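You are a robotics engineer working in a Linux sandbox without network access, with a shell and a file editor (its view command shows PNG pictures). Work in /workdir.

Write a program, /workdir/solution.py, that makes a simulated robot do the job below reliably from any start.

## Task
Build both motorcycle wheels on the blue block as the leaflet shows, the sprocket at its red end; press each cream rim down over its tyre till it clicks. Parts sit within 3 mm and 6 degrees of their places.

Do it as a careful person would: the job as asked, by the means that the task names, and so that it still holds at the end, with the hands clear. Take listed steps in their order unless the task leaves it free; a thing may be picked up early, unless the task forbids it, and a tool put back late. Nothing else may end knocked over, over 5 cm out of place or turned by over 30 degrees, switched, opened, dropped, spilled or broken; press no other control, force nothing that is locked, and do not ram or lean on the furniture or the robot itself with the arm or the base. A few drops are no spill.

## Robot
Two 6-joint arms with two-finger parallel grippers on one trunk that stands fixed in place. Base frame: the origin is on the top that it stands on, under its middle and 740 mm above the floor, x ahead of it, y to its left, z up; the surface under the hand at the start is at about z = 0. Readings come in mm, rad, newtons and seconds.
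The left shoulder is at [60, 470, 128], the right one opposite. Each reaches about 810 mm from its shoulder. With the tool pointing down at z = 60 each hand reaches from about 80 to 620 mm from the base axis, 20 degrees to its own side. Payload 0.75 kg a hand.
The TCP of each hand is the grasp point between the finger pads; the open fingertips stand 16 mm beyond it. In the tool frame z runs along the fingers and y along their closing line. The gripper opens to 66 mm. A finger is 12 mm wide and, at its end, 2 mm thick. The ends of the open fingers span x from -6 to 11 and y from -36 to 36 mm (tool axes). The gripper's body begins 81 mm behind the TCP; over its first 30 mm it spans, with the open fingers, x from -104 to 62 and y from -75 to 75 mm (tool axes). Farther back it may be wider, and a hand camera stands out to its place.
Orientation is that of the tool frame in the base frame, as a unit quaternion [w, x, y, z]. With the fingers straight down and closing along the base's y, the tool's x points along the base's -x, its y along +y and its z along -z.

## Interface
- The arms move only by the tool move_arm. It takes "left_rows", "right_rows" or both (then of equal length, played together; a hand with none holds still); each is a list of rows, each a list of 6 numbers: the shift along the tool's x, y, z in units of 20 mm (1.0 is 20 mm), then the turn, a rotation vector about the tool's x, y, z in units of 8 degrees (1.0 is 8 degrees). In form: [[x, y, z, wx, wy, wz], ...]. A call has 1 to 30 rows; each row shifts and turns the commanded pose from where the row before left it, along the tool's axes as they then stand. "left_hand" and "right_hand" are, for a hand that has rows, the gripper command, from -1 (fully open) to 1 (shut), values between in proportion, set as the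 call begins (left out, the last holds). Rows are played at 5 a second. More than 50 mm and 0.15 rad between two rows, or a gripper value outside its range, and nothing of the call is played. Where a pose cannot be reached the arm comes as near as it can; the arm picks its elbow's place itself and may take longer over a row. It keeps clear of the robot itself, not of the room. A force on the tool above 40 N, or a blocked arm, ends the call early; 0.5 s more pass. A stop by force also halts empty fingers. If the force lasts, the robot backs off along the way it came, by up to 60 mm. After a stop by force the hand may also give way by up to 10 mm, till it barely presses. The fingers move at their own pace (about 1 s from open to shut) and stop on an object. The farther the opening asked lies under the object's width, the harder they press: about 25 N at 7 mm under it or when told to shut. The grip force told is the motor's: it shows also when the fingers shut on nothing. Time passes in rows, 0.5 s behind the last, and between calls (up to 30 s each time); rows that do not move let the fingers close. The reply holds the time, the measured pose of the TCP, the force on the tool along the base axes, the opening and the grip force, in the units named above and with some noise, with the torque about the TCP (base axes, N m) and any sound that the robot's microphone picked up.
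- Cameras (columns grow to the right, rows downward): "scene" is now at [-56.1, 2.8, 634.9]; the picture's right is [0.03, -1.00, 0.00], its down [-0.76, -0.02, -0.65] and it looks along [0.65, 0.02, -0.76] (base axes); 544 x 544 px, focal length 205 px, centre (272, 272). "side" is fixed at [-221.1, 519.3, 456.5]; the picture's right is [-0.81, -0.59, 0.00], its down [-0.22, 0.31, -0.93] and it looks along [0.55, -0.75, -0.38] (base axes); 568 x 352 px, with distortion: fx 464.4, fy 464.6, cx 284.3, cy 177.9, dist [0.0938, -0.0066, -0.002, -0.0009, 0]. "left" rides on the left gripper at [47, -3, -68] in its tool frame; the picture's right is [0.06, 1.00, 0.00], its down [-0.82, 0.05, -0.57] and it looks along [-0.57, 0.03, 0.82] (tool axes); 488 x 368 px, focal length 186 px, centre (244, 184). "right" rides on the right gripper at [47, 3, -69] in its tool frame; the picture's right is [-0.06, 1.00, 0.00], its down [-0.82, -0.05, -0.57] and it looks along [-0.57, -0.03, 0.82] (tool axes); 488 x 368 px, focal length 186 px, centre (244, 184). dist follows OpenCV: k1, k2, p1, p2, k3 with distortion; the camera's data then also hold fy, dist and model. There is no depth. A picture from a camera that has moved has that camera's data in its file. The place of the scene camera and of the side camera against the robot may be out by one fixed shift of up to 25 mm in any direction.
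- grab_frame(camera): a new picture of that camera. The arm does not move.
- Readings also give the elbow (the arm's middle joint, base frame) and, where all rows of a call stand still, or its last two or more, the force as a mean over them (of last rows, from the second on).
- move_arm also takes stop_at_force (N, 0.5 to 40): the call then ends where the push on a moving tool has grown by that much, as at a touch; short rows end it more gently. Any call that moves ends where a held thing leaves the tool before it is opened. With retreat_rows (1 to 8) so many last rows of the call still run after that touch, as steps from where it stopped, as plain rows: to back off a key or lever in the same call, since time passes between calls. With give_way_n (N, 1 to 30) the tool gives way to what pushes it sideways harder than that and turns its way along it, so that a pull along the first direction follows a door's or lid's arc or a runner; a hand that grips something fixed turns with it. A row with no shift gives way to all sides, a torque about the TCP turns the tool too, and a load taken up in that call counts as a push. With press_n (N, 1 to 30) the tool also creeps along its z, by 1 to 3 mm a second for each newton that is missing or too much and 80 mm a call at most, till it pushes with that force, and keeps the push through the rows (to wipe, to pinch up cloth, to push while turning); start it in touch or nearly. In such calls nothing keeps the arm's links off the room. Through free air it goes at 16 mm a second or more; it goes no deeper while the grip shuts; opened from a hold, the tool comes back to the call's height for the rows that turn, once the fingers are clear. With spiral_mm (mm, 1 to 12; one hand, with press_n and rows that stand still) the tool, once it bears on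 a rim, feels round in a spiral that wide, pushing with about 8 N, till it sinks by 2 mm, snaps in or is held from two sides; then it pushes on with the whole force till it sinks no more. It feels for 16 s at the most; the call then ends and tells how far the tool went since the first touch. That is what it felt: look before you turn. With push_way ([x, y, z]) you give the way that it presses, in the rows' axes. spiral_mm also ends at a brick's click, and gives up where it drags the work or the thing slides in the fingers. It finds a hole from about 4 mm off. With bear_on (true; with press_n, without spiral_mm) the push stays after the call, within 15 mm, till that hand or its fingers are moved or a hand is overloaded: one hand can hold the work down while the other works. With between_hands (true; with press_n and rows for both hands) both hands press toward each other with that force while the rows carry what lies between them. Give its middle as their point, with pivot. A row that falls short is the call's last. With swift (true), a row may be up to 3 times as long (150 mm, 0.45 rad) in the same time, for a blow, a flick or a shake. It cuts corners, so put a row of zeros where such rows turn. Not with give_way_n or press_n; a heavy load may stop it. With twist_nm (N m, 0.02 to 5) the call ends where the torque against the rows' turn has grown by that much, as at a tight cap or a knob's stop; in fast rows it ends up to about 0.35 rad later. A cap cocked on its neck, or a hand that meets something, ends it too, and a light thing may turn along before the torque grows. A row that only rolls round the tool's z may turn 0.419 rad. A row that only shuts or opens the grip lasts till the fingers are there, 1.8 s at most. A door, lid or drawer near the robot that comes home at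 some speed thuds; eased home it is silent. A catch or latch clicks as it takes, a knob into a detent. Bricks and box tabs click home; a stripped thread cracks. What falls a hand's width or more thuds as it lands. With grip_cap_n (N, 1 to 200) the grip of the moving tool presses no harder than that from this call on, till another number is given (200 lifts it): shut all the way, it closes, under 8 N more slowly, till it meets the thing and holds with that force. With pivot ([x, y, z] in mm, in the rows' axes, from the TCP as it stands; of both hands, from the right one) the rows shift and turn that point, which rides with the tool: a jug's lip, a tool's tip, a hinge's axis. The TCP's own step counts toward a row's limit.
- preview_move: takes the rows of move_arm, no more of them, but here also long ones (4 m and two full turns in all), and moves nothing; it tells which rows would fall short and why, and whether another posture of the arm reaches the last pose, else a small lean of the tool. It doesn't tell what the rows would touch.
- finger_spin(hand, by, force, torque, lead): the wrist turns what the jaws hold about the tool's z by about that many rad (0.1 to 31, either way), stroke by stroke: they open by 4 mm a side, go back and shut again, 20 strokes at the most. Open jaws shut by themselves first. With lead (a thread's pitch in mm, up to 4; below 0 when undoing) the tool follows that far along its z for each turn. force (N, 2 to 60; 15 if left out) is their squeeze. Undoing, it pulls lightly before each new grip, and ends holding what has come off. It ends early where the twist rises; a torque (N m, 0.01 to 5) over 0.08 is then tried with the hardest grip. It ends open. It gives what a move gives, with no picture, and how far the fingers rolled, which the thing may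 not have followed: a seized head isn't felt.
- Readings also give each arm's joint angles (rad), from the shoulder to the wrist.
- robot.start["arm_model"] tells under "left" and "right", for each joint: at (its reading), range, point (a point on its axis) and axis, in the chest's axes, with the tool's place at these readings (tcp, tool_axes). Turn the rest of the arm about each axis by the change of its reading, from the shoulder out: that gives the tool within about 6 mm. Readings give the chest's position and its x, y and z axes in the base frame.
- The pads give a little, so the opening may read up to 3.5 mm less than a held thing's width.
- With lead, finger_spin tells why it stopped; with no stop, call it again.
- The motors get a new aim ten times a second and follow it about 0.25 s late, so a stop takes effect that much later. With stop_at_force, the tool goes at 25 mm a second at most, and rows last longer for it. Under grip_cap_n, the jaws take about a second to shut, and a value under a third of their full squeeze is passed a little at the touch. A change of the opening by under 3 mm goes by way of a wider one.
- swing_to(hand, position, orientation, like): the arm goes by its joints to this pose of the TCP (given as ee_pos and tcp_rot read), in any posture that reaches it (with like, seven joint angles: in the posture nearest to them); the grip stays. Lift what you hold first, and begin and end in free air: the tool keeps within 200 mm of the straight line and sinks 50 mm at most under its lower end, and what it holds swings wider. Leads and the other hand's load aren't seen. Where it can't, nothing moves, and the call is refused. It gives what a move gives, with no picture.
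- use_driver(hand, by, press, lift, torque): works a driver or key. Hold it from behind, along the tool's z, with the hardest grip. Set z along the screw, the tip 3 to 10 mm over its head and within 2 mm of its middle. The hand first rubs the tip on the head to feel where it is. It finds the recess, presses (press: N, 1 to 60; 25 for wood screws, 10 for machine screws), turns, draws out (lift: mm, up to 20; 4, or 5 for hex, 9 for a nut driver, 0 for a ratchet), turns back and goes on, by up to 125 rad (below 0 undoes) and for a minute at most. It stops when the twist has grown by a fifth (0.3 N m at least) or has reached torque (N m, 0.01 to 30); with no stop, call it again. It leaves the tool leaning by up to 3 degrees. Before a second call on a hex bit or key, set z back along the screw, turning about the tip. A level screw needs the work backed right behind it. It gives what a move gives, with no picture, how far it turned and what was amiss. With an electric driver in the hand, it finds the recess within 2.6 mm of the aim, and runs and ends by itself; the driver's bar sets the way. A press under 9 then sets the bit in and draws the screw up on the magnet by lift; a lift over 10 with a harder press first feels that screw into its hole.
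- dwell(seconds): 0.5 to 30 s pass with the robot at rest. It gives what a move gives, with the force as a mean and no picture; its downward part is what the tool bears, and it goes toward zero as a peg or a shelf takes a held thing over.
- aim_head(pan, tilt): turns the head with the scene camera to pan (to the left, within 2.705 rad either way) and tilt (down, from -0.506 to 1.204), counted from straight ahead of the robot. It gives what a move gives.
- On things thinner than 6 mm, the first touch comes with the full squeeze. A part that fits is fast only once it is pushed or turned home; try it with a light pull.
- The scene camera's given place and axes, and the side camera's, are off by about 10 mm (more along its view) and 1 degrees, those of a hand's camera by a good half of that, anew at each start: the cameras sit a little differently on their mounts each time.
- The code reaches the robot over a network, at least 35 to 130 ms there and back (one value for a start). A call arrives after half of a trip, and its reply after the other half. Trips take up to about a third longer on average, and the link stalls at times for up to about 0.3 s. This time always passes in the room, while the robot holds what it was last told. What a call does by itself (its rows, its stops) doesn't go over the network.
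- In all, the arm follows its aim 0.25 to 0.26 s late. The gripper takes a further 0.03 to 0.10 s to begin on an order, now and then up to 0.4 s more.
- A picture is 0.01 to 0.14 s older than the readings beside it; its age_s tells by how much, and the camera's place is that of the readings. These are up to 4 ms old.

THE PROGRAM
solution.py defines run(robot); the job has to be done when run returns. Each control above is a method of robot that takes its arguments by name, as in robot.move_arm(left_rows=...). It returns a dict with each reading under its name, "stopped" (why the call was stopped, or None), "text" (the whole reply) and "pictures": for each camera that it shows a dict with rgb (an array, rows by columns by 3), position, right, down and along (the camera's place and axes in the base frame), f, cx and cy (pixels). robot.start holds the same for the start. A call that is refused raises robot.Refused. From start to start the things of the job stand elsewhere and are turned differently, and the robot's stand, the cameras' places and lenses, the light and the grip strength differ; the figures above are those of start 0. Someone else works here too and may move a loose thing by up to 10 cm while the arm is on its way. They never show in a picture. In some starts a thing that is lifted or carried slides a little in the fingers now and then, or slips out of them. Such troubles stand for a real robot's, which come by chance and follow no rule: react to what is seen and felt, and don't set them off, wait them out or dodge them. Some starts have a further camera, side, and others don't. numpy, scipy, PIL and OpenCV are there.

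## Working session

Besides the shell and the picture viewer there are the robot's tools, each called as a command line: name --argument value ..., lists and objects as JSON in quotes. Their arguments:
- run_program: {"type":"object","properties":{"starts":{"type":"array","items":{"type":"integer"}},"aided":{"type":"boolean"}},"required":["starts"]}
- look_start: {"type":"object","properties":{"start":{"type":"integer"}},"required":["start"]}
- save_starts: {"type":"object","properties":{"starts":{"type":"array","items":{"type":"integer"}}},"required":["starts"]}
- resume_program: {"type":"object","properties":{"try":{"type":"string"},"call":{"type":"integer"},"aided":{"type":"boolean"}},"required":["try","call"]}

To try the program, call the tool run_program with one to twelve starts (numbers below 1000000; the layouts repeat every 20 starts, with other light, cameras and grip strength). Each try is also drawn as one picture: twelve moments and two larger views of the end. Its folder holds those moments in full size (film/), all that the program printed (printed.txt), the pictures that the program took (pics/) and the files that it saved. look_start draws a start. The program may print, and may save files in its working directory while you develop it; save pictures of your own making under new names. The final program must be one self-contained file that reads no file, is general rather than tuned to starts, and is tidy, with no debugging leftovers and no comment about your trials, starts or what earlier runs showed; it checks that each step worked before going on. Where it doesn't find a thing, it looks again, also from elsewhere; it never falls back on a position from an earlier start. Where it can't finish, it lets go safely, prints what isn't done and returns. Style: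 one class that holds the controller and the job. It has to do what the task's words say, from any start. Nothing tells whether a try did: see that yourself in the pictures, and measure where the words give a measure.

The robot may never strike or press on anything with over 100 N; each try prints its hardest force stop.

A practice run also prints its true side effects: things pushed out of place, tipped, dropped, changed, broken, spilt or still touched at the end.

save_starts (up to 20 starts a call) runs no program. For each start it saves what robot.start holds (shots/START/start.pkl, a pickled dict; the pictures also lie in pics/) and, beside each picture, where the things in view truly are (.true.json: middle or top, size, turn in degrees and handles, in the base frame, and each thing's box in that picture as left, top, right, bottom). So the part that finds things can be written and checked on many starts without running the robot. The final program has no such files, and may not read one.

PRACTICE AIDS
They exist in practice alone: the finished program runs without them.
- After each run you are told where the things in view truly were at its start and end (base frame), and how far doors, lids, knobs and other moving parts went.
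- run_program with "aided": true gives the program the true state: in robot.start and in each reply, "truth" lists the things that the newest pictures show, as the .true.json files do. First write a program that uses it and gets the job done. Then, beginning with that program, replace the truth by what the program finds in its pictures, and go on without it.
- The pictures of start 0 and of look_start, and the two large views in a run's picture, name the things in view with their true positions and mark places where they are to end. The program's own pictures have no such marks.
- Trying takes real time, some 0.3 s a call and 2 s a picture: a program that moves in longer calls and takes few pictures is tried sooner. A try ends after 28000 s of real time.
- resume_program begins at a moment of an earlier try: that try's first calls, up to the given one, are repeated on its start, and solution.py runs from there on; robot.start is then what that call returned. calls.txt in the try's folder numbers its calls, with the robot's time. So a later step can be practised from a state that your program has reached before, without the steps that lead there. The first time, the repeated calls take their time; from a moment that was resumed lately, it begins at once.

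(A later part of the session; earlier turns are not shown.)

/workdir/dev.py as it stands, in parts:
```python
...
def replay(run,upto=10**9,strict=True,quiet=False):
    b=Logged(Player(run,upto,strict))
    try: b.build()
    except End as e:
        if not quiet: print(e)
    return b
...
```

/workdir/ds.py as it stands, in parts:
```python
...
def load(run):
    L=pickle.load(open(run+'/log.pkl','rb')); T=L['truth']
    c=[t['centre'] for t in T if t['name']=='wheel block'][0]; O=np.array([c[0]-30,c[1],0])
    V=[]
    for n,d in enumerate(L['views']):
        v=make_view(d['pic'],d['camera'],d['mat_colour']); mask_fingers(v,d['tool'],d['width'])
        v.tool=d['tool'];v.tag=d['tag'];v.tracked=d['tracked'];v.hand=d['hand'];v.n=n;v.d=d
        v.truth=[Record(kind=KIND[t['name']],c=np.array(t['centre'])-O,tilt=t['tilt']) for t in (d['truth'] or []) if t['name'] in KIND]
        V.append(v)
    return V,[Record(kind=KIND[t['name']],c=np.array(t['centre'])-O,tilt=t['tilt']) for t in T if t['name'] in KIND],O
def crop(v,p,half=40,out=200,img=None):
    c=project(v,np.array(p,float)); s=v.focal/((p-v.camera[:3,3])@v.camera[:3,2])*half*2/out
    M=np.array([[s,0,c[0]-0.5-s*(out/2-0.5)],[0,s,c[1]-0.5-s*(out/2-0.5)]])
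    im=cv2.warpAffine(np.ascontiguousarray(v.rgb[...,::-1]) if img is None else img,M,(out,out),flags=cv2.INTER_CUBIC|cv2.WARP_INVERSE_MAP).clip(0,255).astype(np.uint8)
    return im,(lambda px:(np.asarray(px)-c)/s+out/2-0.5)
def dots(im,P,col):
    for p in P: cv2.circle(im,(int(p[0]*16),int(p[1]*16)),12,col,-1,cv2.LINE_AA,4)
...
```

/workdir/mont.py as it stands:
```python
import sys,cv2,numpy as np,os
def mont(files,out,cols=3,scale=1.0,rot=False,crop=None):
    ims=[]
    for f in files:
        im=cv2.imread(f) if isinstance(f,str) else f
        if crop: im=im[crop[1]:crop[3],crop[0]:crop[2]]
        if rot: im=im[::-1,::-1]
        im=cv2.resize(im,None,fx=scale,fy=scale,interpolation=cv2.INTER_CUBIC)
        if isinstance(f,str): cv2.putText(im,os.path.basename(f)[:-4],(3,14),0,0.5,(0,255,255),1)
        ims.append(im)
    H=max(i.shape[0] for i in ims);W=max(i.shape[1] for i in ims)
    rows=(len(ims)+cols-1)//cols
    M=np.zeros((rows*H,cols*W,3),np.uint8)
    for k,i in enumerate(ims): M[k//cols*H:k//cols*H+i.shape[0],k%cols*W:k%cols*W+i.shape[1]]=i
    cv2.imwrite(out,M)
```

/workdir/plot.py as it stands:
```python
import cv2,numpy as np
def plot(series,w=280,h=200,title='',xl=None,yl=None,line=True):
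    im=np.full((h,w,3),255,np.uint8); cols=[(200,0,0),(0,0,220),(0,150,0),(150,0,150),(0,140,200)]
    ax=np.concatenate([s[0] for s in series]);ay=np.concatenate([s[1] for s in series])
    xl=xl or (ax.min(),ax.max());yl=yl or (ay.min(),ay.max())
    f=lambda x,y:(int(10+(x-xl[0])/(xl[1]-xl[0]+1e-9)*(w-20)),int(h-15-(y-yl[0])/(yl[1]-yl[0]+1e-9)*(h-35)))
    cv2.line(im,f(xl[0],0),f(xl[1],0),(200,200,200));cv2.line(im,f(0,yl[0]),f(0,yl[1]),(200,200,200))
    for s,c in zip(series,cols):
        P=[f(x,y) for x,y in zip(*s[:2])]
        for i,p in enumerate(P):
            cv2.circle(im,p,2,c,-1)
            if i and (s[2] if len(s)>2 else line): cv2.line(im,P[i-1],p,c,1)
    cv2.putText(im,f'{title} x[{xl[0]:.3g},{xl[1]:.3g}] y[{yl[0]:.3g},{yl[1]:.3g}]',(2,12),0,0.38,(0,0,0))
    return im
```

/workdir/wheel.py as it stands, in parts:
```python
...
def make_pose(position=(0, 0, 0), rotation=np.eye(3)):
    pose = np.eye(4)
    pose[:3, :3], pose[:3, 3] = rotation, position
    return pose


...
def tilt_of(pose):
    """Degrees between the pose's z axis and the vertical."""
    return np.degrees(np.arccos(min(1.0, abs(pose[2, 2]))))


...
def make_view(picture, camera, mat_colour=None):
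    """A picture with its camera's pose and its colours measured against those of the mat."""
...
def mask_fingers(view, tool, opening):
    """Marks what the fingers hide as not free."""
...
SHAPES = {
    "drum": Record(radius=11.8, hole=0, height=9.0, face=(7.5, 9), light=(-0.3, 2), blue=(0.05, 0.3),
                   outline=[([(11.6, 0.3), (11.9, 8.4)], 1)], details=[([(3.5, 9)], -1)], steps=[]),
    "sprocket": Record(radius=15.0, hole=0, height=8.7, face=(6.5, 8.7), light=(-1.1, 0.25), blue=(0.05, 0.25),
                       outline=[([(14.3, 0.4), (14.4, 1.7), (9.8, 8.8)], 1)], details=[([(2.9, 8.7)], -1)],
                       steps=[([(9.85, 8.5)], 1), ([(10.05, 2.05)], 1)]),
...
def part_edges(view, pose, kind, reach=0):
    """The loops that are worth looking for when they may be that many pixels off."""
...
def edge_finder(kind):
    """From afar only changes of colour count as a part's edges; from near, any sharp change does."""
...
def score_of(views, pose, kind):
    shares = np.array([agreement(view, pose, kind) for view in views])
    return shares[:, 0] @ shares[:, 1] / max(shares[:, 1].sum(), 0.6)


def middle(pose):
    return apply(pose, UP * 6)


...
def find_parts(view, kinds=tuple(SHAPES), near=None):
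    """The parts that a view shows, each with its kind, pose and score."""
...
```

run_program --starts '[0]'

```text
start 0: the program ran to its end; ended at 794 s after 584 calls; force stops 0; side effects: none; picture: runs/018_start0/film.png
truly, at the start (base frame, mm): brake drum middle [253.0, -12.0, 23.0], turned -90.0 degrees; chain sprocket middle [253.0, -80.0, 23.0], turned -90.0 degrees; grey wheel core middle [338.0, 199.0, 5.0], turned 2.0 degrees; treaded tyre middle [348.0, -277.0, 15.0], turned 43.0 degrees; grey wheel core middle [372.0, 94.0, 20.0], turned -32.0 degrees; treaded tyre middle [206.0, -258.0, 16.0], turned 23.0 degrees; cream wheel rim middle [199.0, -120.0, 17.0], turned 5.0 degrees; cream wheel rim middle [267.0, -159.0, 17.0], turned 99.0 degrees; wheel block middle [355.0, -50.0, 34.0], turned -90.0 degrees; wheel project board middle [325.0, -50.0, 12.0], turned -90.0 degrees; wheel leaflet middle [592.0, -75.0, 133.0], turned -88.0 degrees
truly, at the end (base frame, mm): brake drum middle [356.0, -5.0, 34.0], turned -90.0 degrees; chain sprocket middle [355.0, -93.0, 34.0], turned -91.0 degrees; grey wheel core middle [355.0, -93.0, 43.0], turned 3.0 degrees; treaded tyre middle [355.0, -5.0, 46.0], turned 43.0 degrees; grey wheel core middle [356.0, -5.0, 43.0], turned -39.0 degrees; treaded tyre middle [355.0, -93.0, 46.0], turned 26.0 degrees; cream wheel rim middle [355.0, -93.0, 55.0], turned 8.0 degrees; cream wheel rim middle [356.0, -5.0, 55.0], turned 99.0 degrees; red tape gun middle [369.0, -606.0, 29.0], turned 10.0 degrees; wheel project board middle [325.0, -49.0, 12.0], turned -90.0 degrees; wheel block middle [355.0, -49.0, 34.0], turned -90.0 degrees; address label middle [360.0, -790.0, 75.0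], turned -90.0 degrees; brown carton left top flap middle [215.0, -795.0, 9.0], turned to 0.0 degrees (shut 90.0, open 0.0)
truly, parts that move: brown carton left top flap turns from 90 (shut) to 0 (open) degrees: 0 at the start, 0 to 0 on the way, 0 at the end
drum front [-0.05  0.05 30.08] 0.5027181415989982 0.8245614035087719
sprocket rear [-0.63 -0.86 32.64] 1.6088007622584934 0.6623376623376623
core front [ 0.18  0.2  38.38] 0.9901773625597491 0.9298245614035088
core rear [ 0.12 -0.26 38.6 ] 0.9963159554083342 0.9378531073446328
tyre rear [-0.23  0.06 38.82] 1.1915319135290257 0.8041958041958042
tyre front [ 0.43  0.12 38.78] 1.2376819986524656 0.7902097902097902
rim rear [ 0.01 -0.17 49.7 ] 0.16875342586709768 0.9817073170731707
rim front [ 0.22  0.28 49.51] 0.3217191541279962 0.9939024390243902
```

```bash
cd /workdir; cut -c1-220 runs/018_start0/trace.txt; ls -la runs/018_start0; python3 - <<'E'
import pickle
st,calls=pickle.load(open('/workdir/runs/018_start0/calls.pkl','rb'))
for n,k,r in calls:
    if 'click' in r.get('text',''): print(n,r['t'],r['text'])
print([c for c in calls if c[0]=='grab_frame'][3][2].keys())
print(calls[-1][2]['text'])
E
```

```text
  27.8 c14   v1   view get_ready tracked True [ 4.03 10.73  4.74]
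  27.8 c14   v2   view get_ready tracked True [ 0.86 -2.91  1.04]
  46.5 c22   v4   view get_ready tracked True [-2.92 10.53  3.6 ]
  46.5 c22   v6   plan_job ('right', ('drum', 'front', 29.2), np.float64(2.3)) [('core', [13, 250, 6]), ('core', [47, 144, 21]), ('sprocket', [-72, -30, 24]), ('drum', [-72, 38, 25]), ('tyre', [-119, -207, 15]), ('tyre',
  46.5 c22   v6   pick right drum[-72.01  38.02  24.71] tilt 2
  61.4 c27   v8     sight_part True [-72.18  38.23  18.11] tilt 1.83 5
  64.3 c29   v8     settle n=1 True miss [ 0.57  0.19 -0.05] z 32.16
  66.4 c32   v9     sight_part True [-72.22  38.01  18.39] tilt 2.56 5
  68.6 c34   v9     settle n=2 True miss [-0.01 -0.5  -0.42] z 21.36
  74.9 c38   v10  -> True
  74.9 c38   v10  mount right front
  77.3 c40   v11    check_load True held [ 0.37 -0.03  2.38] [-1.17  1.94] w 21.5 block [0.16 0.09] 0.02
  79.1 c42   v12    check_load True held [ 0.38 -0.05  2.36] [-1.66  2.38] w 21.5 block [0.17 0.09] 0.02
  84.1 c47   v12    settle n=5 True miss [-0.03  0.14 -0.06] z 59.56
  84.1 c48   v13    check_load True held [ 0.44 -0.02  2.34] [-2.32  2.84] w 21.5 block [0.18 0.1 ] 0.03
  84.1 c48   v13    settle n=0 True miss [ 0.    0.33 -0.68] z 59.68
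  87.2 c51   v13    lower n=3 0.59 miss [-0.16  0.25 -0.59] z 52.59
  95.7 c58   v13    lower n=6 1.87 miss [-0.3  -0.21 -1.87] z 29.57
 103.0 c63   v14  -> True
 103.0 c63   v14  plan_job ('right', ('sprocket', 'rear', 29.2), np.float64(0.4)) [('core', [13, 250, 6]), ('core', [47, 144, 21]), ('sprocket', [-72, -30, 24]), ('tyre', [-119, -207, 15]), ('tyre', [23, -227, 14]), ('ri
 103.0 c63   v14  pick right sprocket[-72.04 -29.77  24.2 ] tilt 1
 113.5 c69   v16    sight_part True [-71.87 -29.46  17.1 ] tilt 0.31 2
 117.6 c72   v16    settle n=2 True miss [ 0.22 -0.05 -0.27] z 31.07
 119.5 c75   v17    sight_part True [-71.8  -29.52  17.13] tilt 0.59 3
 125.7 c81   v17    settle n=6 True miss [ 0.15  0.53 -0.48] z 14.98
 129.7 c83   v17  -> False
 133.7 c85   v17  plan_job ('right', ('sprocket', 'rear', 29.2), np.float64(1.2)) [('core', [13, 250, 6]), ('core', [47, 144, 21]), ('sprocket', [-72, -29, 23]), ('tyre', [-119, -207, 15]), ('tyre', [23, -227, 14]), ('ri
 133.7 c85   v17  pick right sprocket[-71.86 -29.5   23.13] tilt 1
 140.6 c90   v19    sight_part True [-72.23 -31.17  19.89] tilt 2.03 2
 143.7 c92   v19    settle n=1 True miss [-0.16  0.56  0.73] z 32.86
 145.6 c95   v20    sight_part True [-72.28 -30.8   18.95] tilt 1.83 3
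 149.9 c99   v20    settle n=4 True miss [0.28 0.64 0.61] z 18.02
 153.8 c101  v20  -> False
 157.8 c103  v20  plan_job ('right', ('sprocket', 'rear', 29.2), np.float64(0.3)) [('core', [13, 250, 6]), ('core', [47, 144, 21]), ('sprocket', [-72, -31, 25]), ('tyre', [-119, -207, 15]), ('tyre', [23, -227, 14]), ('ri
 157.8 c103  v20  pick right sprocket[-72.12 -30.7   24.95] tilt 2
 165.4 c108  v22    sight_part True [-71.38 -28.92  16.04] tilt 2.11 2
 169.4 c111  v22    settle n=2 True miss [-0.22  0.31  0.46] z 30.77
 171.4 c114  v23    sight_part True [-71.21 -29.24  16.27] tilt 1.71 3
 173.7 c116  v23    settle n=2 True miss [-0.24 -0.49  0.42] z 14.04
 177.6 c118  v23  -> False
 182.0 c120  v23  plan_job ('right', ('sprocket', 'rear', 29.2), np.float64(2.2)) [('core', [13, 250, 6]), ('core', [47, 144, 21]), ('sprocket', [-71, -29, 22]), ('tyre', [-119, -207, 15]), ('tyre', [23, -227, 14]), ('ri
 182.0 c120  v23  pick right sprocket[-71.38 -29.25  22.27] tilt 2
 189.5 c125  v25    sight_part True [-71.56 -30.14  18.73] tilt 1.77 2
 193.5 c128  v25    settle n=2 True miss [-0.22 -0.02 -0.03] z 32.45
 195.5 c131  v26    sight_part True [-71.55 -29.75  18.19] tilt 1.27 3
 196.8 c132  v26    settle n=1 True miss [0.29 0.11 0.26] z 19.03
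 200.7 c134  v26  -> False
 204.6 c136  v26  plan_job ('right', ('sprocket', 'rear', 29.2), np.float64(0.4)) [('core', [13, 250, 6]), ('core', [47, 144, 21]), ('sprocket', [-72, -30, 24]), ('tyre', [-119, -207, 15]), ('tyre', [23, -227, 14]), ('ri
 204.6 c136  v26  pick right sprocket[-71.6  -29.87  24.19] tilt 1
 214.7 c141  v28    sight_part True [-71.18 -29.35  17.06] tilt 1.0 2
 217.8 c143  v28    settle n=1 True miss [-0.3   0.25 -0.56] z 31.32
 219.8 c146  v29    sight_part True [-71.43 -29.77  17.94] tilt 0.85 3
 221.1 c147  v29    settle n=1 True miss [ 0.1   0.02 -0.44] z 18.19
 225.0 c149  v29  -> False
 228.9 c151  v29  plan_job ('right', ('sprocket', 'rear', 29.2), np.float64(0.5)) [('core', [13, 250, 6]), ('core', [47, 144, 21]), ('sprocket', [-72, -30, 24]), ('tyre', [-119, -207, 15]), ('tyre', [23, -227, 14]), ('ri
 228.9 c151  v29  pick right sprocket[-71.52 -29.74  23.94] tilt 1
 237.9 c156  v31    sight_part True [-71.96 -30.57  20.09] tilt 1.55 1
 242.9 c160  v31    settle n=3 True miss [0.59 0.14 0.56] z 33.22
 244.8 c163  v32    sight_part True [-71.39 -29.85  18.54] tilt 2.32 2
 246.0 c164  v32    settle n=1 True miss [-0.01  0.35 -0.22] z 25.12
 252.5 c168  v33  -> True
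 252.5 c168  v33  mount right rear
 254.8 c170  v34    check_load True held [-0.51  0.    6.24] [2.16 0.15] w 18.7 block [0.16 0.04] -0.0
 256.6 c172  v35    check_load True held [-0.52  0.    6.21] [ 2.6  -0.52] w 18.7 block [0.17 0.05] -0.0
 257.7 c173  v35    settle n=1 True miss [-0.14 -0.19 -0.01] z 59.51
 257.7 c174  v36    check_load True held [-0.58 -0.03  6.2 ] [ 2.89 -0.18] w 18.7 block [0.18 0.05] -0.0
 257.7 c174  v36    settle n=0 True miss [-0.27 -0.05 -0.76] z 59.76
 260.8 c177  v36    lower n=3 -2.14 miss [0.15 0.44 2.14] z 49.86
 268.9 c184  v36    lower n=6 1.91 miss [-0.21 -0.22 -1.91] z 29.61
 276.1 c189  v37  -> True
 276.1 c189  v37  plan_job ('left', ('core', 'front', 38.2), np.float64(0.8)) [('core', [13, 250, 6]), ('core', [47, 144, 21]), ('tyre', [-119, -207, 15]), ('tyre', [23, -227, 14]), ('rim', [-126, -70, 17]), ('rim', [-58
 276.1 c189  v37  pick left core[ 46.83 144.14  20.53] tilt 9
 296.0 c196  v39    sight_part True [ 47.57 144.54  14.74] tilt 8.89 5
 301.7 c201  v39    settle n=4 True miss [-0.41  0.1  -0.49] z 30.64
 303.7 c204  v40    sight_part True [ 47.52 144.54  14.55] tilt 8.42 5
 305.1 c205  v40    settle n=1 True miss [0.13 0.03 0.59] z 17.97
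 311.2 c209  v41  -> True
 311.2 c209  v41  mount left front
 313.9 c211  v42    check_load True held [0.32 0.14 3.2 ] [-0.5  -0.35] w 40.5 block [0.22 0.15] 0.03
 315.4 c213  v43    check_load True held [0.27 0.23 3.01] [-0.09 -0.99] w 40.5 block [0.2  0.21] 0.05
 318.6 c216  v43    settle n=3 True miss [-0.23  0.12 -0.76] z 60.26
 318.6 c217  v44    check_load True held [0.22 0.23 2.91] [ 0.19 -0.95] w 40.5 block [0.19 0.25] 0.08
 319.8 c218  v44    settle n=1 True miss [ 0.11 -0.01  1.16] z 57.84
 322.8 c221  v44    lower n=3 0.47 miss [ 0.22 -0.47 -0.47] z 52.47
 330.3 c228  v44    lower n=6 1.48 miss [ 0.17 -0.11 -1.48] z 38.18
 337.9 c233  v45  -> True
 337.9 c233  v45  plan_job ('left', ('core', 'rear', 38.2), np.float64(8.8)) [('core', [13, 250, 5]), ('tyre', [-119, -207, 15]), ('tyre', [23, -227, 14]), ('rim', [-126, -70, 17]), ('rim', [-58, -109, 17]), ('sprocket',
 337.9 c233  v45  pick left core[ 13.22 250.05   5.42] tilt 0
 350.4 c239  v47    sight_part True [ 13.14 249.69  -0.14] tilt 0.3 5
 358.3 c246  v47    settle n=6 True miss [-0.53 -0.25 -0.74] z 16.19
 360.3 c249  v48    sight_part True [ 13.11 249.63  -0.15] tilt 0.22 5
 361.6 c250  v48    settle n=1 True miss [ 0.36 -0.07 -0.49] z 4.37
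 367.8 c254  v49  -> True
 367.8 c254  v49  mount left rear
 367.8 c254  v49    put_down left
 372.4 c256  v50      check_load True held [-0.62  0.12  4.31] [1.43 0.1 ] w 40.9 block [0.22 0.32] 0.1
 375.0 c258  v51      check_load True held [-0.52  0.21  4.22] [ 0.97 -0.33] w 40.9 block [0.22 0.32] 0.1
 379.1 c262  v51      lower n=4 0.58 miss [-0.17  1.47 -0.58] z 10.58
 387.1 c267  v52    -> True
 387.1 c267  v52  -> False
 391.3 c269  v52  plan_job ('right', ('core', 'rear', 38.2), np.float64(0.5)) [('tyre', [-119, -207, 15]), ('tyre', [23, -227, 14]), ('rim', [-126, -70, 17]), ('rim', [-58, -109, 17]), ('sprocket', [36, 50, 31]), ('core'
 391.3 c269  v52  pick right core[-109.84   58.58   16.43] tilt 0
 405.7 c275  v54    sight_part True [-109.91   58.68   10.79] tilt 0.24 3
 410.5 c279  v54    settle n=3 True miss [ 0.46 -0.41  0.97] z 25.43
 412.5 c282  v55    sight_part True [-109.9    58.69   10.85] tilt 0.14 4
 417.6 c287  v55    settle n=5 True miss [0.34 0.3  0.36] z 14.52
 423.7 c291  v56  -> True
 423.7 c291  v56  mount right rear
 426.1 c293  v57    check_load True held [-0.02 -0.1   3.19] [-0.74  0.17] w 40.8 block [0.22 0.35] 0.09
 427.9 c295  v58    check_load True held [ 0.11 -0.05  3.03] [-1.09  0.03] w 40.8 block [0.24 0.31] 0.08
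 435.0 c302  v58    settle n=7 True miss [-0.49 -0.58 -0.45] z 59.95
 435.0 c303  v59    check_load True held [ 0.2  -0.08  2.91] [-1.3   0.18] w 40.8 block [0.28 0.28] 0.07
 445.9 c314  v59    settle n=11 True miss [ 0.13  0.33 -0.82] z 59.82
 450.8 c319  v59    lower n=5 0.24 miss [-0.26  0.24 -0.24] z 52.24
 458.4 c326  v59    lower n=6 2.22 miss [-0.2  -0.38 -2.22] z 38.92
 465.5 c331  v60  -> True
 465.5 c331  v60  plan_job ('right', ('tyre', 'rear', 40.2), np.float64(0.2)) [('tyre', [-119, -207, 15]), ('tyre', [23, -227, 14]), ('rim', [-126, -70, 17]), ('rim', [-58, -109, 17]), ('sprocket', [36, 50, 31])]
 465.5 c331  v60  pick right tyre[-118.89 -207.47   15.49] tilt 21
 481.7 c337  v62    sight_part True [-117.38 -206.07    9.38] tilt 21.88 4
 484.3 c339  v62    settle n=1 True miss [-0.02  0.17  0.17] z 25.36
 486.3 c342  v63    view sight_part tracked False [ 0.  0. -0.]
 486.3 c342  v63    sight_part True [-117.37 -205.74    9.21] tilt 22.25 1
 490.4 c346  v63    settle n=4 True miss [-0.63  0.08  0.04] z 11.82
 492.6 c348  v64    view pick tracked False [ 0.  0. -0.]
 496.9 c350  v64  -> True
 496.9 c350  v64  mount right rear
 501.8 c352  v65    check_load True held [-0.63 -0.34  2.39] [1.23 1.55] w 60.8 block [0.31 0.24] 0.05
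 503.6 c354  v66    check_load True held [-0.55 -0.33  2.2 ] [0.79 1.64] w 60.8 block [0.31 0.22] 0.04
 506.7 c357  v66    settle n=3 True miss [ 0.18 -0.15 -0.26] z 51.56
 506.7 c358  v67    check_load True held [-0.45 -0.28  2.12] [0.45 1.47] w 60.8 block [0.32 0.21] 0.03
 506.7 c358  v67    settle n=0 True miss [ 0.25 -0.08 -0.89] z 51.69
 510.9 c362  v67    lower n=4 0.59 miss [ 0.13  0.6  -0.59] z 44.39
 516.7 c368  v67    lower n=6 0.86 miss [ 0.02 -0.55 -0.86] z 39.56
 523.4 c373  v68  -> True
 523.4 c373  v68  plan_job ('right', ('tyre', 'front', 40.2), np.float64(1.6)) [('tyre', [23, -227, 14]), ('rim', [-126, -70, 17]), ('rim', [-58, -109, 17]), ('sprocket', [36, 50, 31])]
 523.4 c373  v68  pick right tyre[  23.28 -227.27   14.21] tilt 19
 535.5 c379  v70    sight_part True [  23.35 -225.09    8.67] tilt 21.16 4
 539.0 c382  v70    settle n=2 True miss [ 0.2  -0.38 -0.  ] z 24.9
 541.0 c385  v71    sight_part True [  23.35 -225.07    8.73] tilt 21.2 5
 544.2 c388  v71    settle n=3 True miss [ 0.09 -0.2  -0.5 ] z 11.81
 550.5 c392  v72  -> True
 550.5 c392  v72  mount right front
 556.6 c394  v73    check_load True held [ 0.7  -0.36  3.32] [-0.1   2.02] w 60.8 block [0.33 0.21] 0.01
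 558.3 c396  v74    check_load True held [ 0.77 -0.38  3.21] [-0.39  2.16] w 60.8 block [0.33 0.21] 0.01
 561.4 c399  v74    settle n=3 True miss [ 0.36 -0.04  1.06] z 50.24
 561.4 c400  v75    check_load True held [ 0.89 -0.18  3.15] [-0.66  1.9 ] w 60.8 block [0.33 0.21] 0.01
 565.7 c404  v75    settle n=4 True miss [ 0.18 -0.17  0.64] z 50.16
 571.6 c410  v75    lower n=6 -0.13 miss [0.08 0.31 0.13] z 43.67
 578.4 c417  v75    lower n=7 0.91 miss [-0.15 -0.43 -0.91] z 39.61
 585.3 c422  v76  -> True
 585.3 c422  v76  plan_job ('right', ('rim', 'rear', 48.2), np.float64(0.0)) [('rim', [-126, -70, 17]), ('rim', [-58, -109, 17]), ('sprocket', [36, 50, 31])]
 585.3 c422  v76  pick right rim[-126.23  -69.99   16.88] tilt 0
 599.3 c428  v78    sight_part True [-126.17  -69.97   10.97] tilt 0.32 5
 606.4 c434  v78    settle n=5 True miss [-0.43 -0.37  0.94] z 28.43
 608.3 c437  v79    sight_part True [-126.17  -69.95   10.96] tilt 0.39 5
 617.3 c446  v79    settle n=9 True miss [-0.   -0.28 -0.98] z 18.46
 621.7 c448  v79  -> False
 625.8 c450  v79  plan_job ('right', ('rim', 'rear', 48.2), np.float64(0.0)) [('rim', [-126, -70, 17]), ('rim', [-58, -109, 17]), ('sprocket', [36, 50, 31])]
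 625.8 c450  v79  pick right rim[-126.21  -69.95   16.96] tilt 0
 636.1 c455  v81    sight_part True [-126.    -69.52   10.32] tilt 0.37 5
 640.4 c458  v81    settle n=2 True miss [-0.58 -0.28  0.58] z 28.15
 642.3 c461  v82    sight_part True [-125.94  -69.34   10.2 ] tilt 0.33 5
 654.2 c473  v82    settle n=12 True miss [-0.76 -0.98 -2.3 ] z 18.44
 658.4 c475  v82  -> False
 662.5 c477  v82  plan_job ('right', ('rim', 'rear', 48.2), np.float64(0.0)) [('rim', [-126, -69, 16]), ('rim', [-58, -109, 17]), ('sprocket', [36, 50, 31])]
 662.5 c477  v82  pick right rim[-125.98  -69.34   16.2 ] tilt 0
 673.6 c483  v84    sight_part True [-126.01  -71.93   10.93] tilt 0.47 2
 676.8 c485  v84    settle n=1 True miss [0.32 0.14 0.21] z 29.12
 678.7 c488  v85    sight_part True [-126.09  -72.08   11.44] tilt 1.13 3
 681.0 c490  v85    settle n=2 True miss [ 0.15 -0.21 -0.6 ] z 18.65
 687.1 c494  v86  -> True
 687.1 c494  v86  mount right rear
 690.1 c496  v87    check_load True held [-0.32 -0.1  10.56] [0.33 0.07] w 11.3 block [0.35 0.22] -0.01
 691.7 c498  v88    check_load True held [-0.28 -0.13 10.53] [0.3  0.15] w 11.3 block [0.35 0.21] -0.01
 695.8 c502  v88    settle n=4 True miss [-0.05 -0.4  -0.3 ] z 59.8
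 695.8 c503  v89    check_load True held [-0.22 -0.09 10.43] [0.28 0.25] w 11.3 block [0.35 0.2 ] -0.0
 702.8 c510  v89    settle n=7 True miss [ 0.11  0.17 -0.57] z 59.57
 708.6 c516  v89    !! None {'heard': 'snap'}
 708.6 c516  v89    lower n=6 -2.52 miss [-0.27 -0.32  2.52] z 49.48
 713.5 c521  v89    lower n=5 2.55 miss [-0.12 -0.22 -2.55] z 49.25
 721.0 c526  v90  -> True
 721.0 c526  v90  plan_job ('right', ('rim', 'front', 48.2), np.float64(0.6)) [('rim', [-58, -109, 17]), ('sprocket', [36, 50, 31])]
 721.0 c526  v90  pick right rim[ -58.12 -109.01   17.1 ] tilt 0
 730.0 c531  v92    sight_part True [ -58.07 -109.     11.04] tilt 0.22 5
 734.2 c534  v92    settle n=2 True miss [0.37 0.23 1.18] z 28.25
 736.1 c537  v93    sight_part True [ -58.06 -109.     11.03] tilt 0.18 5
 748.1 c549  v93    settle n=12 True miss [-0.42 -0.72 -1.28] z 18.75
 754.6 c553  v94  -> True
 754.6 c553  v94  mount right front
 758.2 c555  v95    check_load True held [ 1.48 -0.09 10.36] [ 0.9  -0.18] w 11.7 block [0.3  0.33] 0.02
 759.8 c557  v96    check_load True held [ 1.48 -0.07 10.32] [ 1.03 -0.3 ] w 11.7 block [0.31 0.31] 0.03
 769.8 c567  v96    settle n=10 True miss [ 0.37 -0.02 -0.79] z 60.29
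 769.8 c568  v97    check_load True held [ 1.49 -0.1  10.33] [ 0.88 -0.04] w 11.6 block [0.31 0.29] 0.03
 769.8 c568  v97    settle n=0 True miss [ 0.1  -0.03 -0.8 ] z 59.8
 774.8 c573  v97    lower n=5 -2.17 miss [ 0.14 -0.01  2.17] z 49.83
 778.7 c577  v97    !! None {'heard': 'snap'}
 779.7 c578  v97    lower n=5 2.03 miss [-0.5  -0.42 -2.03] z 48.73
 788.2 c583  v98  -> True
total 109036
drwxr-xr-x  4 agent agent     4096 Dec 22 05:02 .
drwxr-xr-x 27 agent agent     4096 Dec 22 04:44 ..
-rw-r--r--  1 agent agent 57363204 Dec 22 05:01 calls.pkl
-rw-r--r--  1 agent agent    12291 Jan  1  1970 calls.txt
drwxr-xr-x  2 agent agent     4096 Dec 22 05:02 film
-rw-r--r--  1 agent agent  1085814 Jan  1  1970 film.png
-rw-r--r--  1 agent agent 53129499 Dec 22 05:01 log.pkl
drwxr-xr-x  2 agent agent    12288 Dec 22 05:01 pics
-rw-r--r--  1 agent agent      551 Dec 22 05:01 printed.txt
-rw-r--r--  1 agent agent       62 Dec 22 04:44 solution.py
-rw-r--r--  1 agent agent    15666 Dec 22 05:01 trace.txt
dict_keys(['stopped', 'text', 'taken', 'pictures'])
t: 793.8
left_ee_pos: [251.0, 396.1, 230.8]
left_tcp_rot: [0.012, 0.023, 0.999, -0.029]
left_ft_force: [-0.2, 0.9, 0.0]
left_mean force: [-0.14, -0.02, 0.18]
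left_wrist_torque: [0.01, 0.01, 0.01]
left_grip_width: 66.2
left_grip_force: 0.0
left_joint angles: [0.323, -0.538, 0.0, 2.063, 0.049, 1.58, 0.276]
left_elbow: [-36.4, 502.2, 411.9]
right_ee_pos: [241.6, -410.4, 229.5]
right_tcp_rot: [-0.015, -0.01, 1.0, 0.005]
right_ft_force: [2.7, 1.7, 1.1]
right_mean force: [3.63, 1.47, 1.4]
right_wrist_torque: [-0.01, -0.15, -0.01]
right_grip_width: 66.1
right_grip_force: 0.0
right_joint angles: [0.3, -0.541, 0.0, 2.068, 0.017, 1.641, 0.279]
right_elbow: [-38.5, -503.3, 417.2]
right joints allow a turn about the tool's z of: [2.793, -3.316]
chest position: [-0.0, 0.1, 128.0]
chest axes: [[1.0, 0.0, 0.0], [0.0, 1.0, 0.0], [0.0, 0.0, 1.0]]
head pan, tilt: [0.026, 0.859]
```

View /workdir/runs/018_start0/film.png

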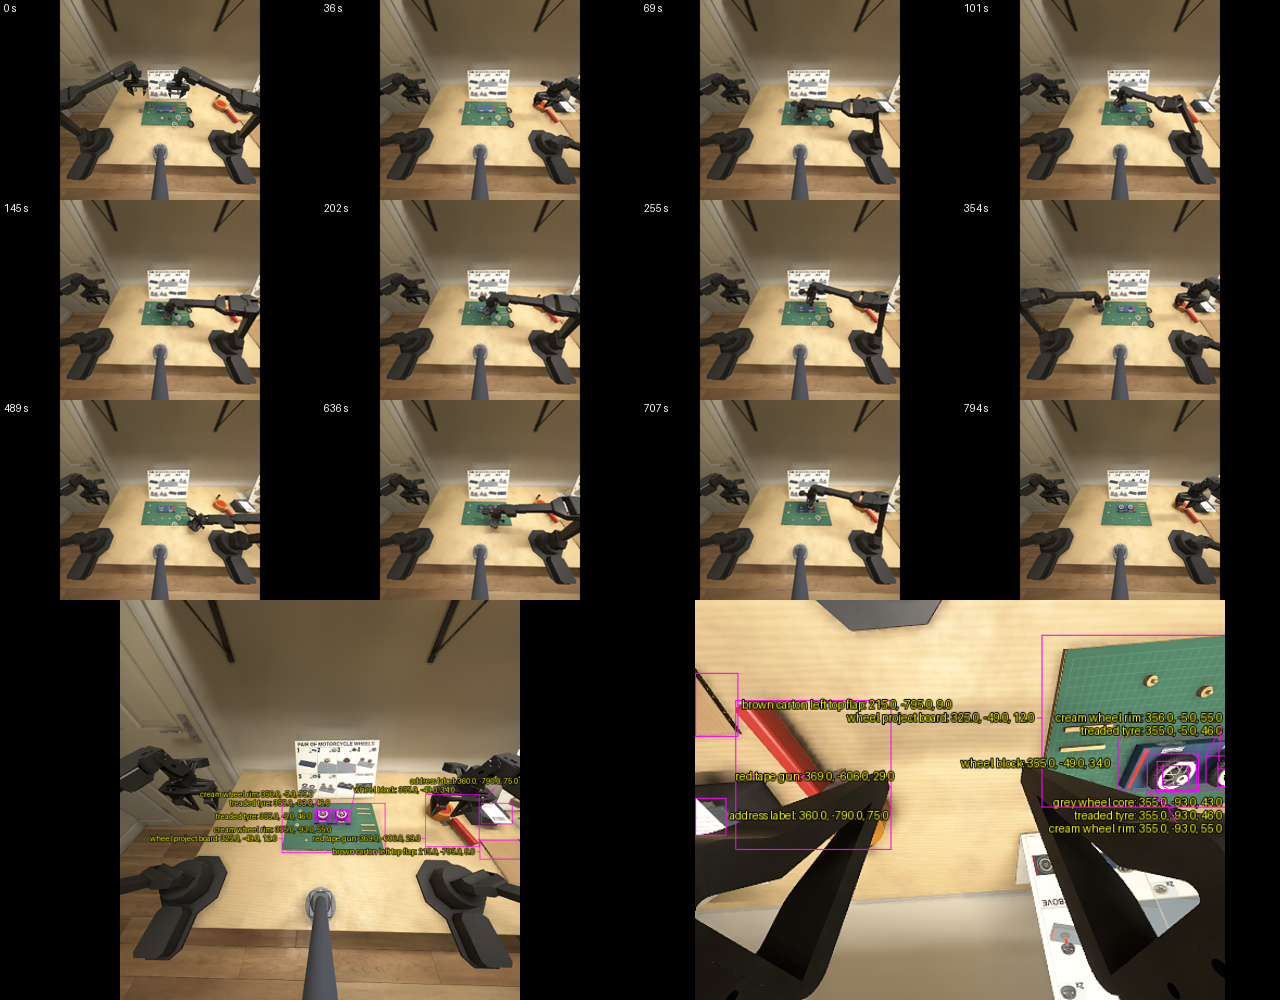

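```bash
cd /workdir; ls -la --time-style=full-iso runs/018_start0/pics | sed -n '1,6p;200,204p'; ls runs/018_start0/pics | wc -l; df -h /workdir | tail -1; du -sh runs; cat > t2.py <<'E'
import dev,time,cProfile,pstats
t=time.time()
pr=cProfile.Profile(); pr.enable()
b=dev.replay('runs/018_start0')
pr.disable()
print(time.time()-t)
pstats.Stats(pr).sort_stats('cumtime').print_stats(28)
for p in b.plays:
    if p['by']=='set_opening' and p['o'].get(p['hand']+'_hand')==1: print(p['call'],p['w'],p['tip'])
for n,k,r in b.robot.calls:
    if 'heard' in r: print(r['text'])
E
python3 t2.py | cut -c1-160
```

```text
total 23616
drwxr-xr-x 2 agent agent  12288 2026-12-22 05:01:38.016600698 +0000 .
drwxr-xr-x 4 agent agent   4096 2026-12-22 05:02:06.892289880 +0000 ..
-rw-r--r-- 1 agent agent    193 1970-01-01 00:00:00.000000000 +0000 000_left.json
-rw-r--r-- 1 agent agent 222905 1970-01-01 00:00:00.000000000 +0000 000_left.png
-rw-r--r-- 1 agent agent    198 1970-01-01 00:00:00.000000000 +0000 000_right.json
-rw-r--r-- 1 agent agent    196 1970-01-01 00:00:00.000000000 +0000 602_right.json
-rw-r--r-- 1 agent agent 222913 1970-01-01 00:00:00.000000000 +0000 602_right.png
-rw-r--r-- 1 agent agent    194 1970-01-01 00:00:00.000000000 +0000 606_right.json
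-rw-r--r-- 1 agent agent 221933 1970-01-01 00:00:00.000000000 +0000 606_right.png
-rw-r--r-- 1 agent agent    196 1970-01-01 00:00:00.000000000 +0000 608_right.json
206
/dev/vda        252G  2.0G   80G   3% /
509M	runs
drum front [-0.05  0.05 30.08] 0.5027181415989982 0.8245614035087719
sprocket rear [-0.63 -0.86 32.64] 1.6088007622584934 0.6623376623376623
core front [ 0.18  0.2  38.38] 0.9901773625597491 0.9298245614035088
core rear [ 0.12 -0.26 38.6 ] 0.9963159554083342 0.9378531073446328
tyre rear [-0.23  0.06 38.82] 1.1915319135290257 0.8041958041958042
tyre front [ 0.43  0.12 38.78] 1.2376819986524656 0.7902097902097902
rim rear [ 0.01 -0.17 49.7 ] 0.16875342586709768 0.9817073170731707
rim front [ 0.22  0.28 49.51] 0.3217191541279962 0.9939024390243902
122.72869324684143
         88885260 function calls (88880758 primitive calls) in 122.729 seconds

   Ordered by: cumulative time
   List reduced from 409 to 28 due to restriction <28>

   ncalls  tottime  percall  cumtime  percall filename:lineno(function)
        1    0.000    0.000  122.729  122.729 /workdir/dev.py:71(replay)
        1    0.001    0.001  122.694  122.694 /workdir/wheel.py:1238(build)
        5    0.001    0.000  107.788   21.558 /workdir/wheel.py:1219(do_step)
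   191/41    0.007    0.000  107.691    2.627 /workdir/dev.py:32(g)
      176    0.102    0.001   55.555    0.316 /workdir/wheel.py:999(best_pose)
       16    0.003    0.000   48.356    3.022 /workdir/wheel.py:1083(pick)
       16    0.004    0.000   48.280    3.017 /workdir/wheel.py:1056(plan_job)
       80    0.054    0.001   46.052    0.576 /workdir/wheel.py:1018(plan_grasp)
     2367    1.936    0.001   44.513    0.019 /workdir/wheel.py:246(fit_pose)
       23    0.006    0.000   42.055    1.828 /workdir/wheel.py:955(note_parts)
     2171    0.016    0.000   36.996    0.017 /workdir/wheel.py:455(fit_part)
       23    0.058    0.003   35.543    1.545 /workdir/wheel.py:496(find_parts)
      288    0.048    0.000   34.031    0.118 /workdir/wheel.py:480(best_fit)
    17571    0.201    0.000   31.583    0.002 /workdir/wheel.py:429(finder)
    27844   12.073    0.000   28.365    0.001 /workdir/wheel.py:543(gaps)
    95636    0.037    0.000   28.158    0.000 {built-in method builtins.min}
    25749    0.066    0.000   27.954    0.001 /workdir/wheel.py:569(room)
    38016    0.014    0.000   27.901    0.001 /workdir/wheel.py:1003(<genexpr>)
     4340    0.057    0.000   24.985    0.006 /workdir/wheel.py:636(angles_for)
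     4340    1.007    0.000   23.393    0.005 /workdir/wheel.py:125(backward)
   113343    5.058    0.000   19.968    0.000 /workdir/wheel.py:113(forward)
    55795    1.975    0.000   19.176    0.000 /workdir/wheel.py:232(find_steps)
    20746    0.145    0.000   17.824    0.001 /workdir/wheel.py:418(part_edges)
    61204    1.536    0.000   17.719    0.000 /workdir/wheel.py:405(round_edges)
        1    0.000    0.000   14.841   14.841 /workdir/wheel.py:1208(get_ready)
   142238    0.588    0.000   12.915    0.000 /workdir/wheel.py:78(difference)
    68391    2.760    0.000   11.340    0.000 /workdir/wheel.py:198(picture_edges)


35 21.5 [-72.34  38.49  21.16]
82 27.7 [-72.35 -30.52  15.67]
100 28.1 [-72.35 -30.99  17.93]
117 27.9 [-70.81 -28.56  13.94]
133 27.8 [-71.83 -29.66  18.83]
148 27.7 [-71.72 -29.67  17.44]
165 18.7 [-71.88 -29.97  24.7 ]
206 43.4 [ 47.07 143.91  17.71]
251 40.9 [ 12.88 249.47   4.26]
288 40.8 [-110.12   58.37   14.52]
347 60.8 [-117.6  -207.05   11.85]
389 60.8 [  23.78 -225.67   12.12]
447 15.8 [-125.95  -69.23   20.1 ]
474 17.7 [-125.6   -67.42   19.29]
491 11.3 [-125.94  -70.69   21.56]
550 11.8 [ -57.09 -107.66   21.59]
t: 708.6
left_ee_pos: [251.0, 396.2, 230.8]
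left_tcp_rot: [0.012, 0.023, 0.999, -0.029]
left_ft_force: [-0.1, 0.1, -0.2]
left_wrist_torque: [0.0, 0.0, 0.03]
left_grip_width: 66.2
left_grip_force: 0.0
left_joint angles: [0.323, -0.538, 0.0, 2.063, 0.049, 1.58, 0.276]
left_elbow: [-38.7, 504.0, 415.3]
right_ee_pos: [361.2, -97.5, 74.6]
right_tcp_rot: [-0.034, -0.569, 0.822, -0.011]
right_ft_force: [-3.6, -2.9, 4.6]
right_wrist_torque: [0.13, -0.07, -0.02]
right_grip_width: 11.3
right_grip_force: 24.4
right_joint angles: [0.892, 0.536, 0.0, 1.311, -0.002, 1.367, -0.319]
right_elbow: [183.2, -312.2, 359.9]
right joints allow a turn about the tool's z of: [3.316, -2.618]
chest position: [-0.0, 0.1, 128.0]
chest axes: [[1.0, 0.0, 0.0001], [0.0, 1.0, 0.0], [-0.0001, 0.0, 1.0]]
head pan, tilt: [0.026, 0.859]
heard: snap
t: 778.7
left_ee_pos: [251.0, 396.2, 230.8]
left_tcp_rot: [0.012, 0.023, 0.999, -0.029]
left_ft_force: [-0.3, -0.5, -0.1]
left_wrist_torque: [0.0, -0.03, -0.01]
left_grip_width: 66.2
left_grip_force: 0.0
left_joint angles: [0.323, -0.538, 0.0, 2.063, 0.049, 1.58, 0.276]
left_elbow: [-38.7, 504.0, 415.3]
right_ee_pos: [363.3, -8.4, 74.3]
right_tcp_rot: [-0.032, -0.497, 0.867, -0.026]
right_ft_force: [1.0, 3.3, 6.2]
right_wrist_torque: [-0.15, 0.16, -0.02]
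right_grip_width: 11.6
right_grip_force: 24.5
right_joint angles: [0.995, 0.876, 0.0, 0.696, -0.017, 1.649, -0.047]
right_elbow: [206.3, -246.2, 275.9]
right joints allow a turn about the tool's z of: [2.967, -2.967]
chest position: [-0.0, 0.1, 128.0]
chest axes: [[1.0, 0.0, 0.0001], [0.0, 1.0, 0.0], [-0.0001, 0.0, 1.0]]
head pan, tilt: [0.026, 0.859]
heard: snap
```

```bash
cd /workdir; cat > ov.py <<'E'
from ds import *
def views_of(run):
    L=pickle.load(open(run+'/log.pkl','rb')); V=[]
    for n,d in enumerate(L['views']):
        v=make_view(d['pic'],d['camera'],d['mat_colour']); mask_fingers(v,d['tool'],d['width']); v.tracked=d['tracked']; v.n=n; v.d=d; v.tool=d['tool']; V.append(v)
    return V
def overlay(v,pose,kind,half=None,out=300,label='',edges=True):
    im,f=crop(v,middle(pose),half or SHAPES[kind].radius*1.5,out)
    if edges:
        for e in part_edges(v,pose,kind): dots(im,f(e.pixels),(0,0,255))
        m=edge_finder(kind)(v,pose,1.5); dots(im,f(m[:,5:7]),(0,255,255))
    cv2.putText(im,f'{v.n} {label} {score_of([v],pose,kind):.2f}',(3,14),0,0.5,(0,255,255),1)
    return im
E
cat > t3.py <<'E'
from ov import *
V=views_of('runs/018_start0')
ims=[]
for i in (15,16,17,18,19,20,31,32): ims.append(overlay(V[i],make_pose([-72,-30,18]),'sprocket'))
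ims.append(overlay(V[37],make_pose([30.2,-44,29.2]),'sprocket'))
ims.append(overlay(V[35],V[35].tool@V[35].d['held'],'sprocket'))
for i in (77,78,79): ims.append(overlay(V[i],make_pose([-126.2,-70,11]),'rim',edges=False))
for i in (87,89): ims.append(overlay(V[i],V[i].tool@V[i].d['held'],'rim',edges=False))
mont(ims,'v/a.png',cols=5)
E
python3 t3.py
```

```text
(no output)
```

View /workdir/v/a.png

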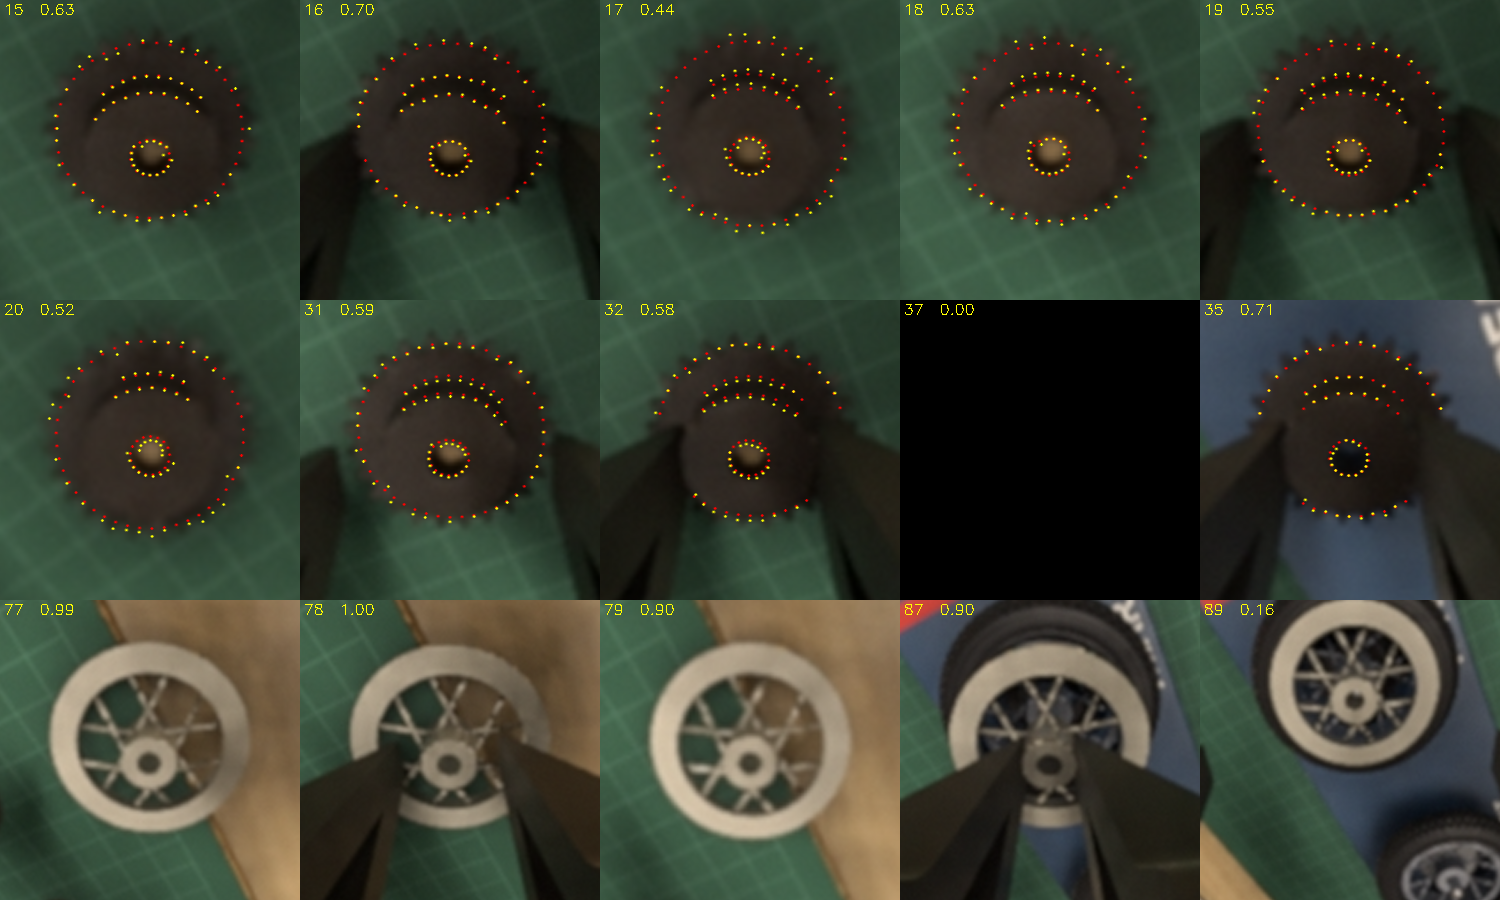

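```bash
cd /workdir; cat > t4.py <<'E'
from ov import *
V=views_of('runs/018_start0')
ims=[]
for v in V[:8]:
    for p in find_parts(v):
        if np.linalg.norm(middle(p.pose)[:2]-[30,44])<30:
            print(v.n,p.kind,middle(p.pose),tilt_of(p.pose),p.score); ims.append(overlay(v,p.pose,p.kind))
for i in (13,36,44,59,67,75,89,97): 
    v=V[i]; pin=np.array([30.2,44 if i in(13,44,75,97) else -44,45]); ims.append(crop(v,pin,40,300)[0])
mont(ims,'v/a.png',cols=5)
E
python3 t4.py
```

```text
(no output)
```

```bash
cd /workdir; cat > t4.py <<'E'
from ov import *
V=views_of('runs/018_start0')
ims=[]
for v in V:
  if v.d['tag']=='pick' and v.n<40 and v.d['width']>60:
    for p in find_parts(v,('sprocket',)):
        if np.linalg.norm(middle(p.pose)[:2]-[30,44])<40:
            print(v.n,p.kind,middle(p.pose),tilt_of(p.pose),p.score); ims.append(overlay(v,p.pose,p.kind))
for i in (13,36,44,59,67,75,89,97): 
    v=V[i]; pin=np.array([30.2,44 if i in(13,44,75,97) else -44,45]); ims.append(crop(v,pin,40,300)[0])
mont(ims,'v/a.png',cols=5)
E
python3 t4.py
```

```text
14 sprocket [46.37 58.93 21.34] 21.776745843143438 0.7126436781609196
17 sprocket [44.81 57.96 23.25] 8.077574685768083 0.7472527472527473
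20 sprocket [45.3  57.53 22.41] 8.394537224769826 0.8222222222222222
23 sprocket [47.95 57.96 22.41] 7.731937369200023 0.8461538461538461
26 sprocket [49.62 62.63 19.  ] 20.91705240555211 0.7865168539325843
29 sprocket [46.2  59.45 21.52] 19.99342796369199 0.7415730337078652
37 sprocket [38.18 31.1  20.35] 18.199507578880613 0.7294117647058823
```

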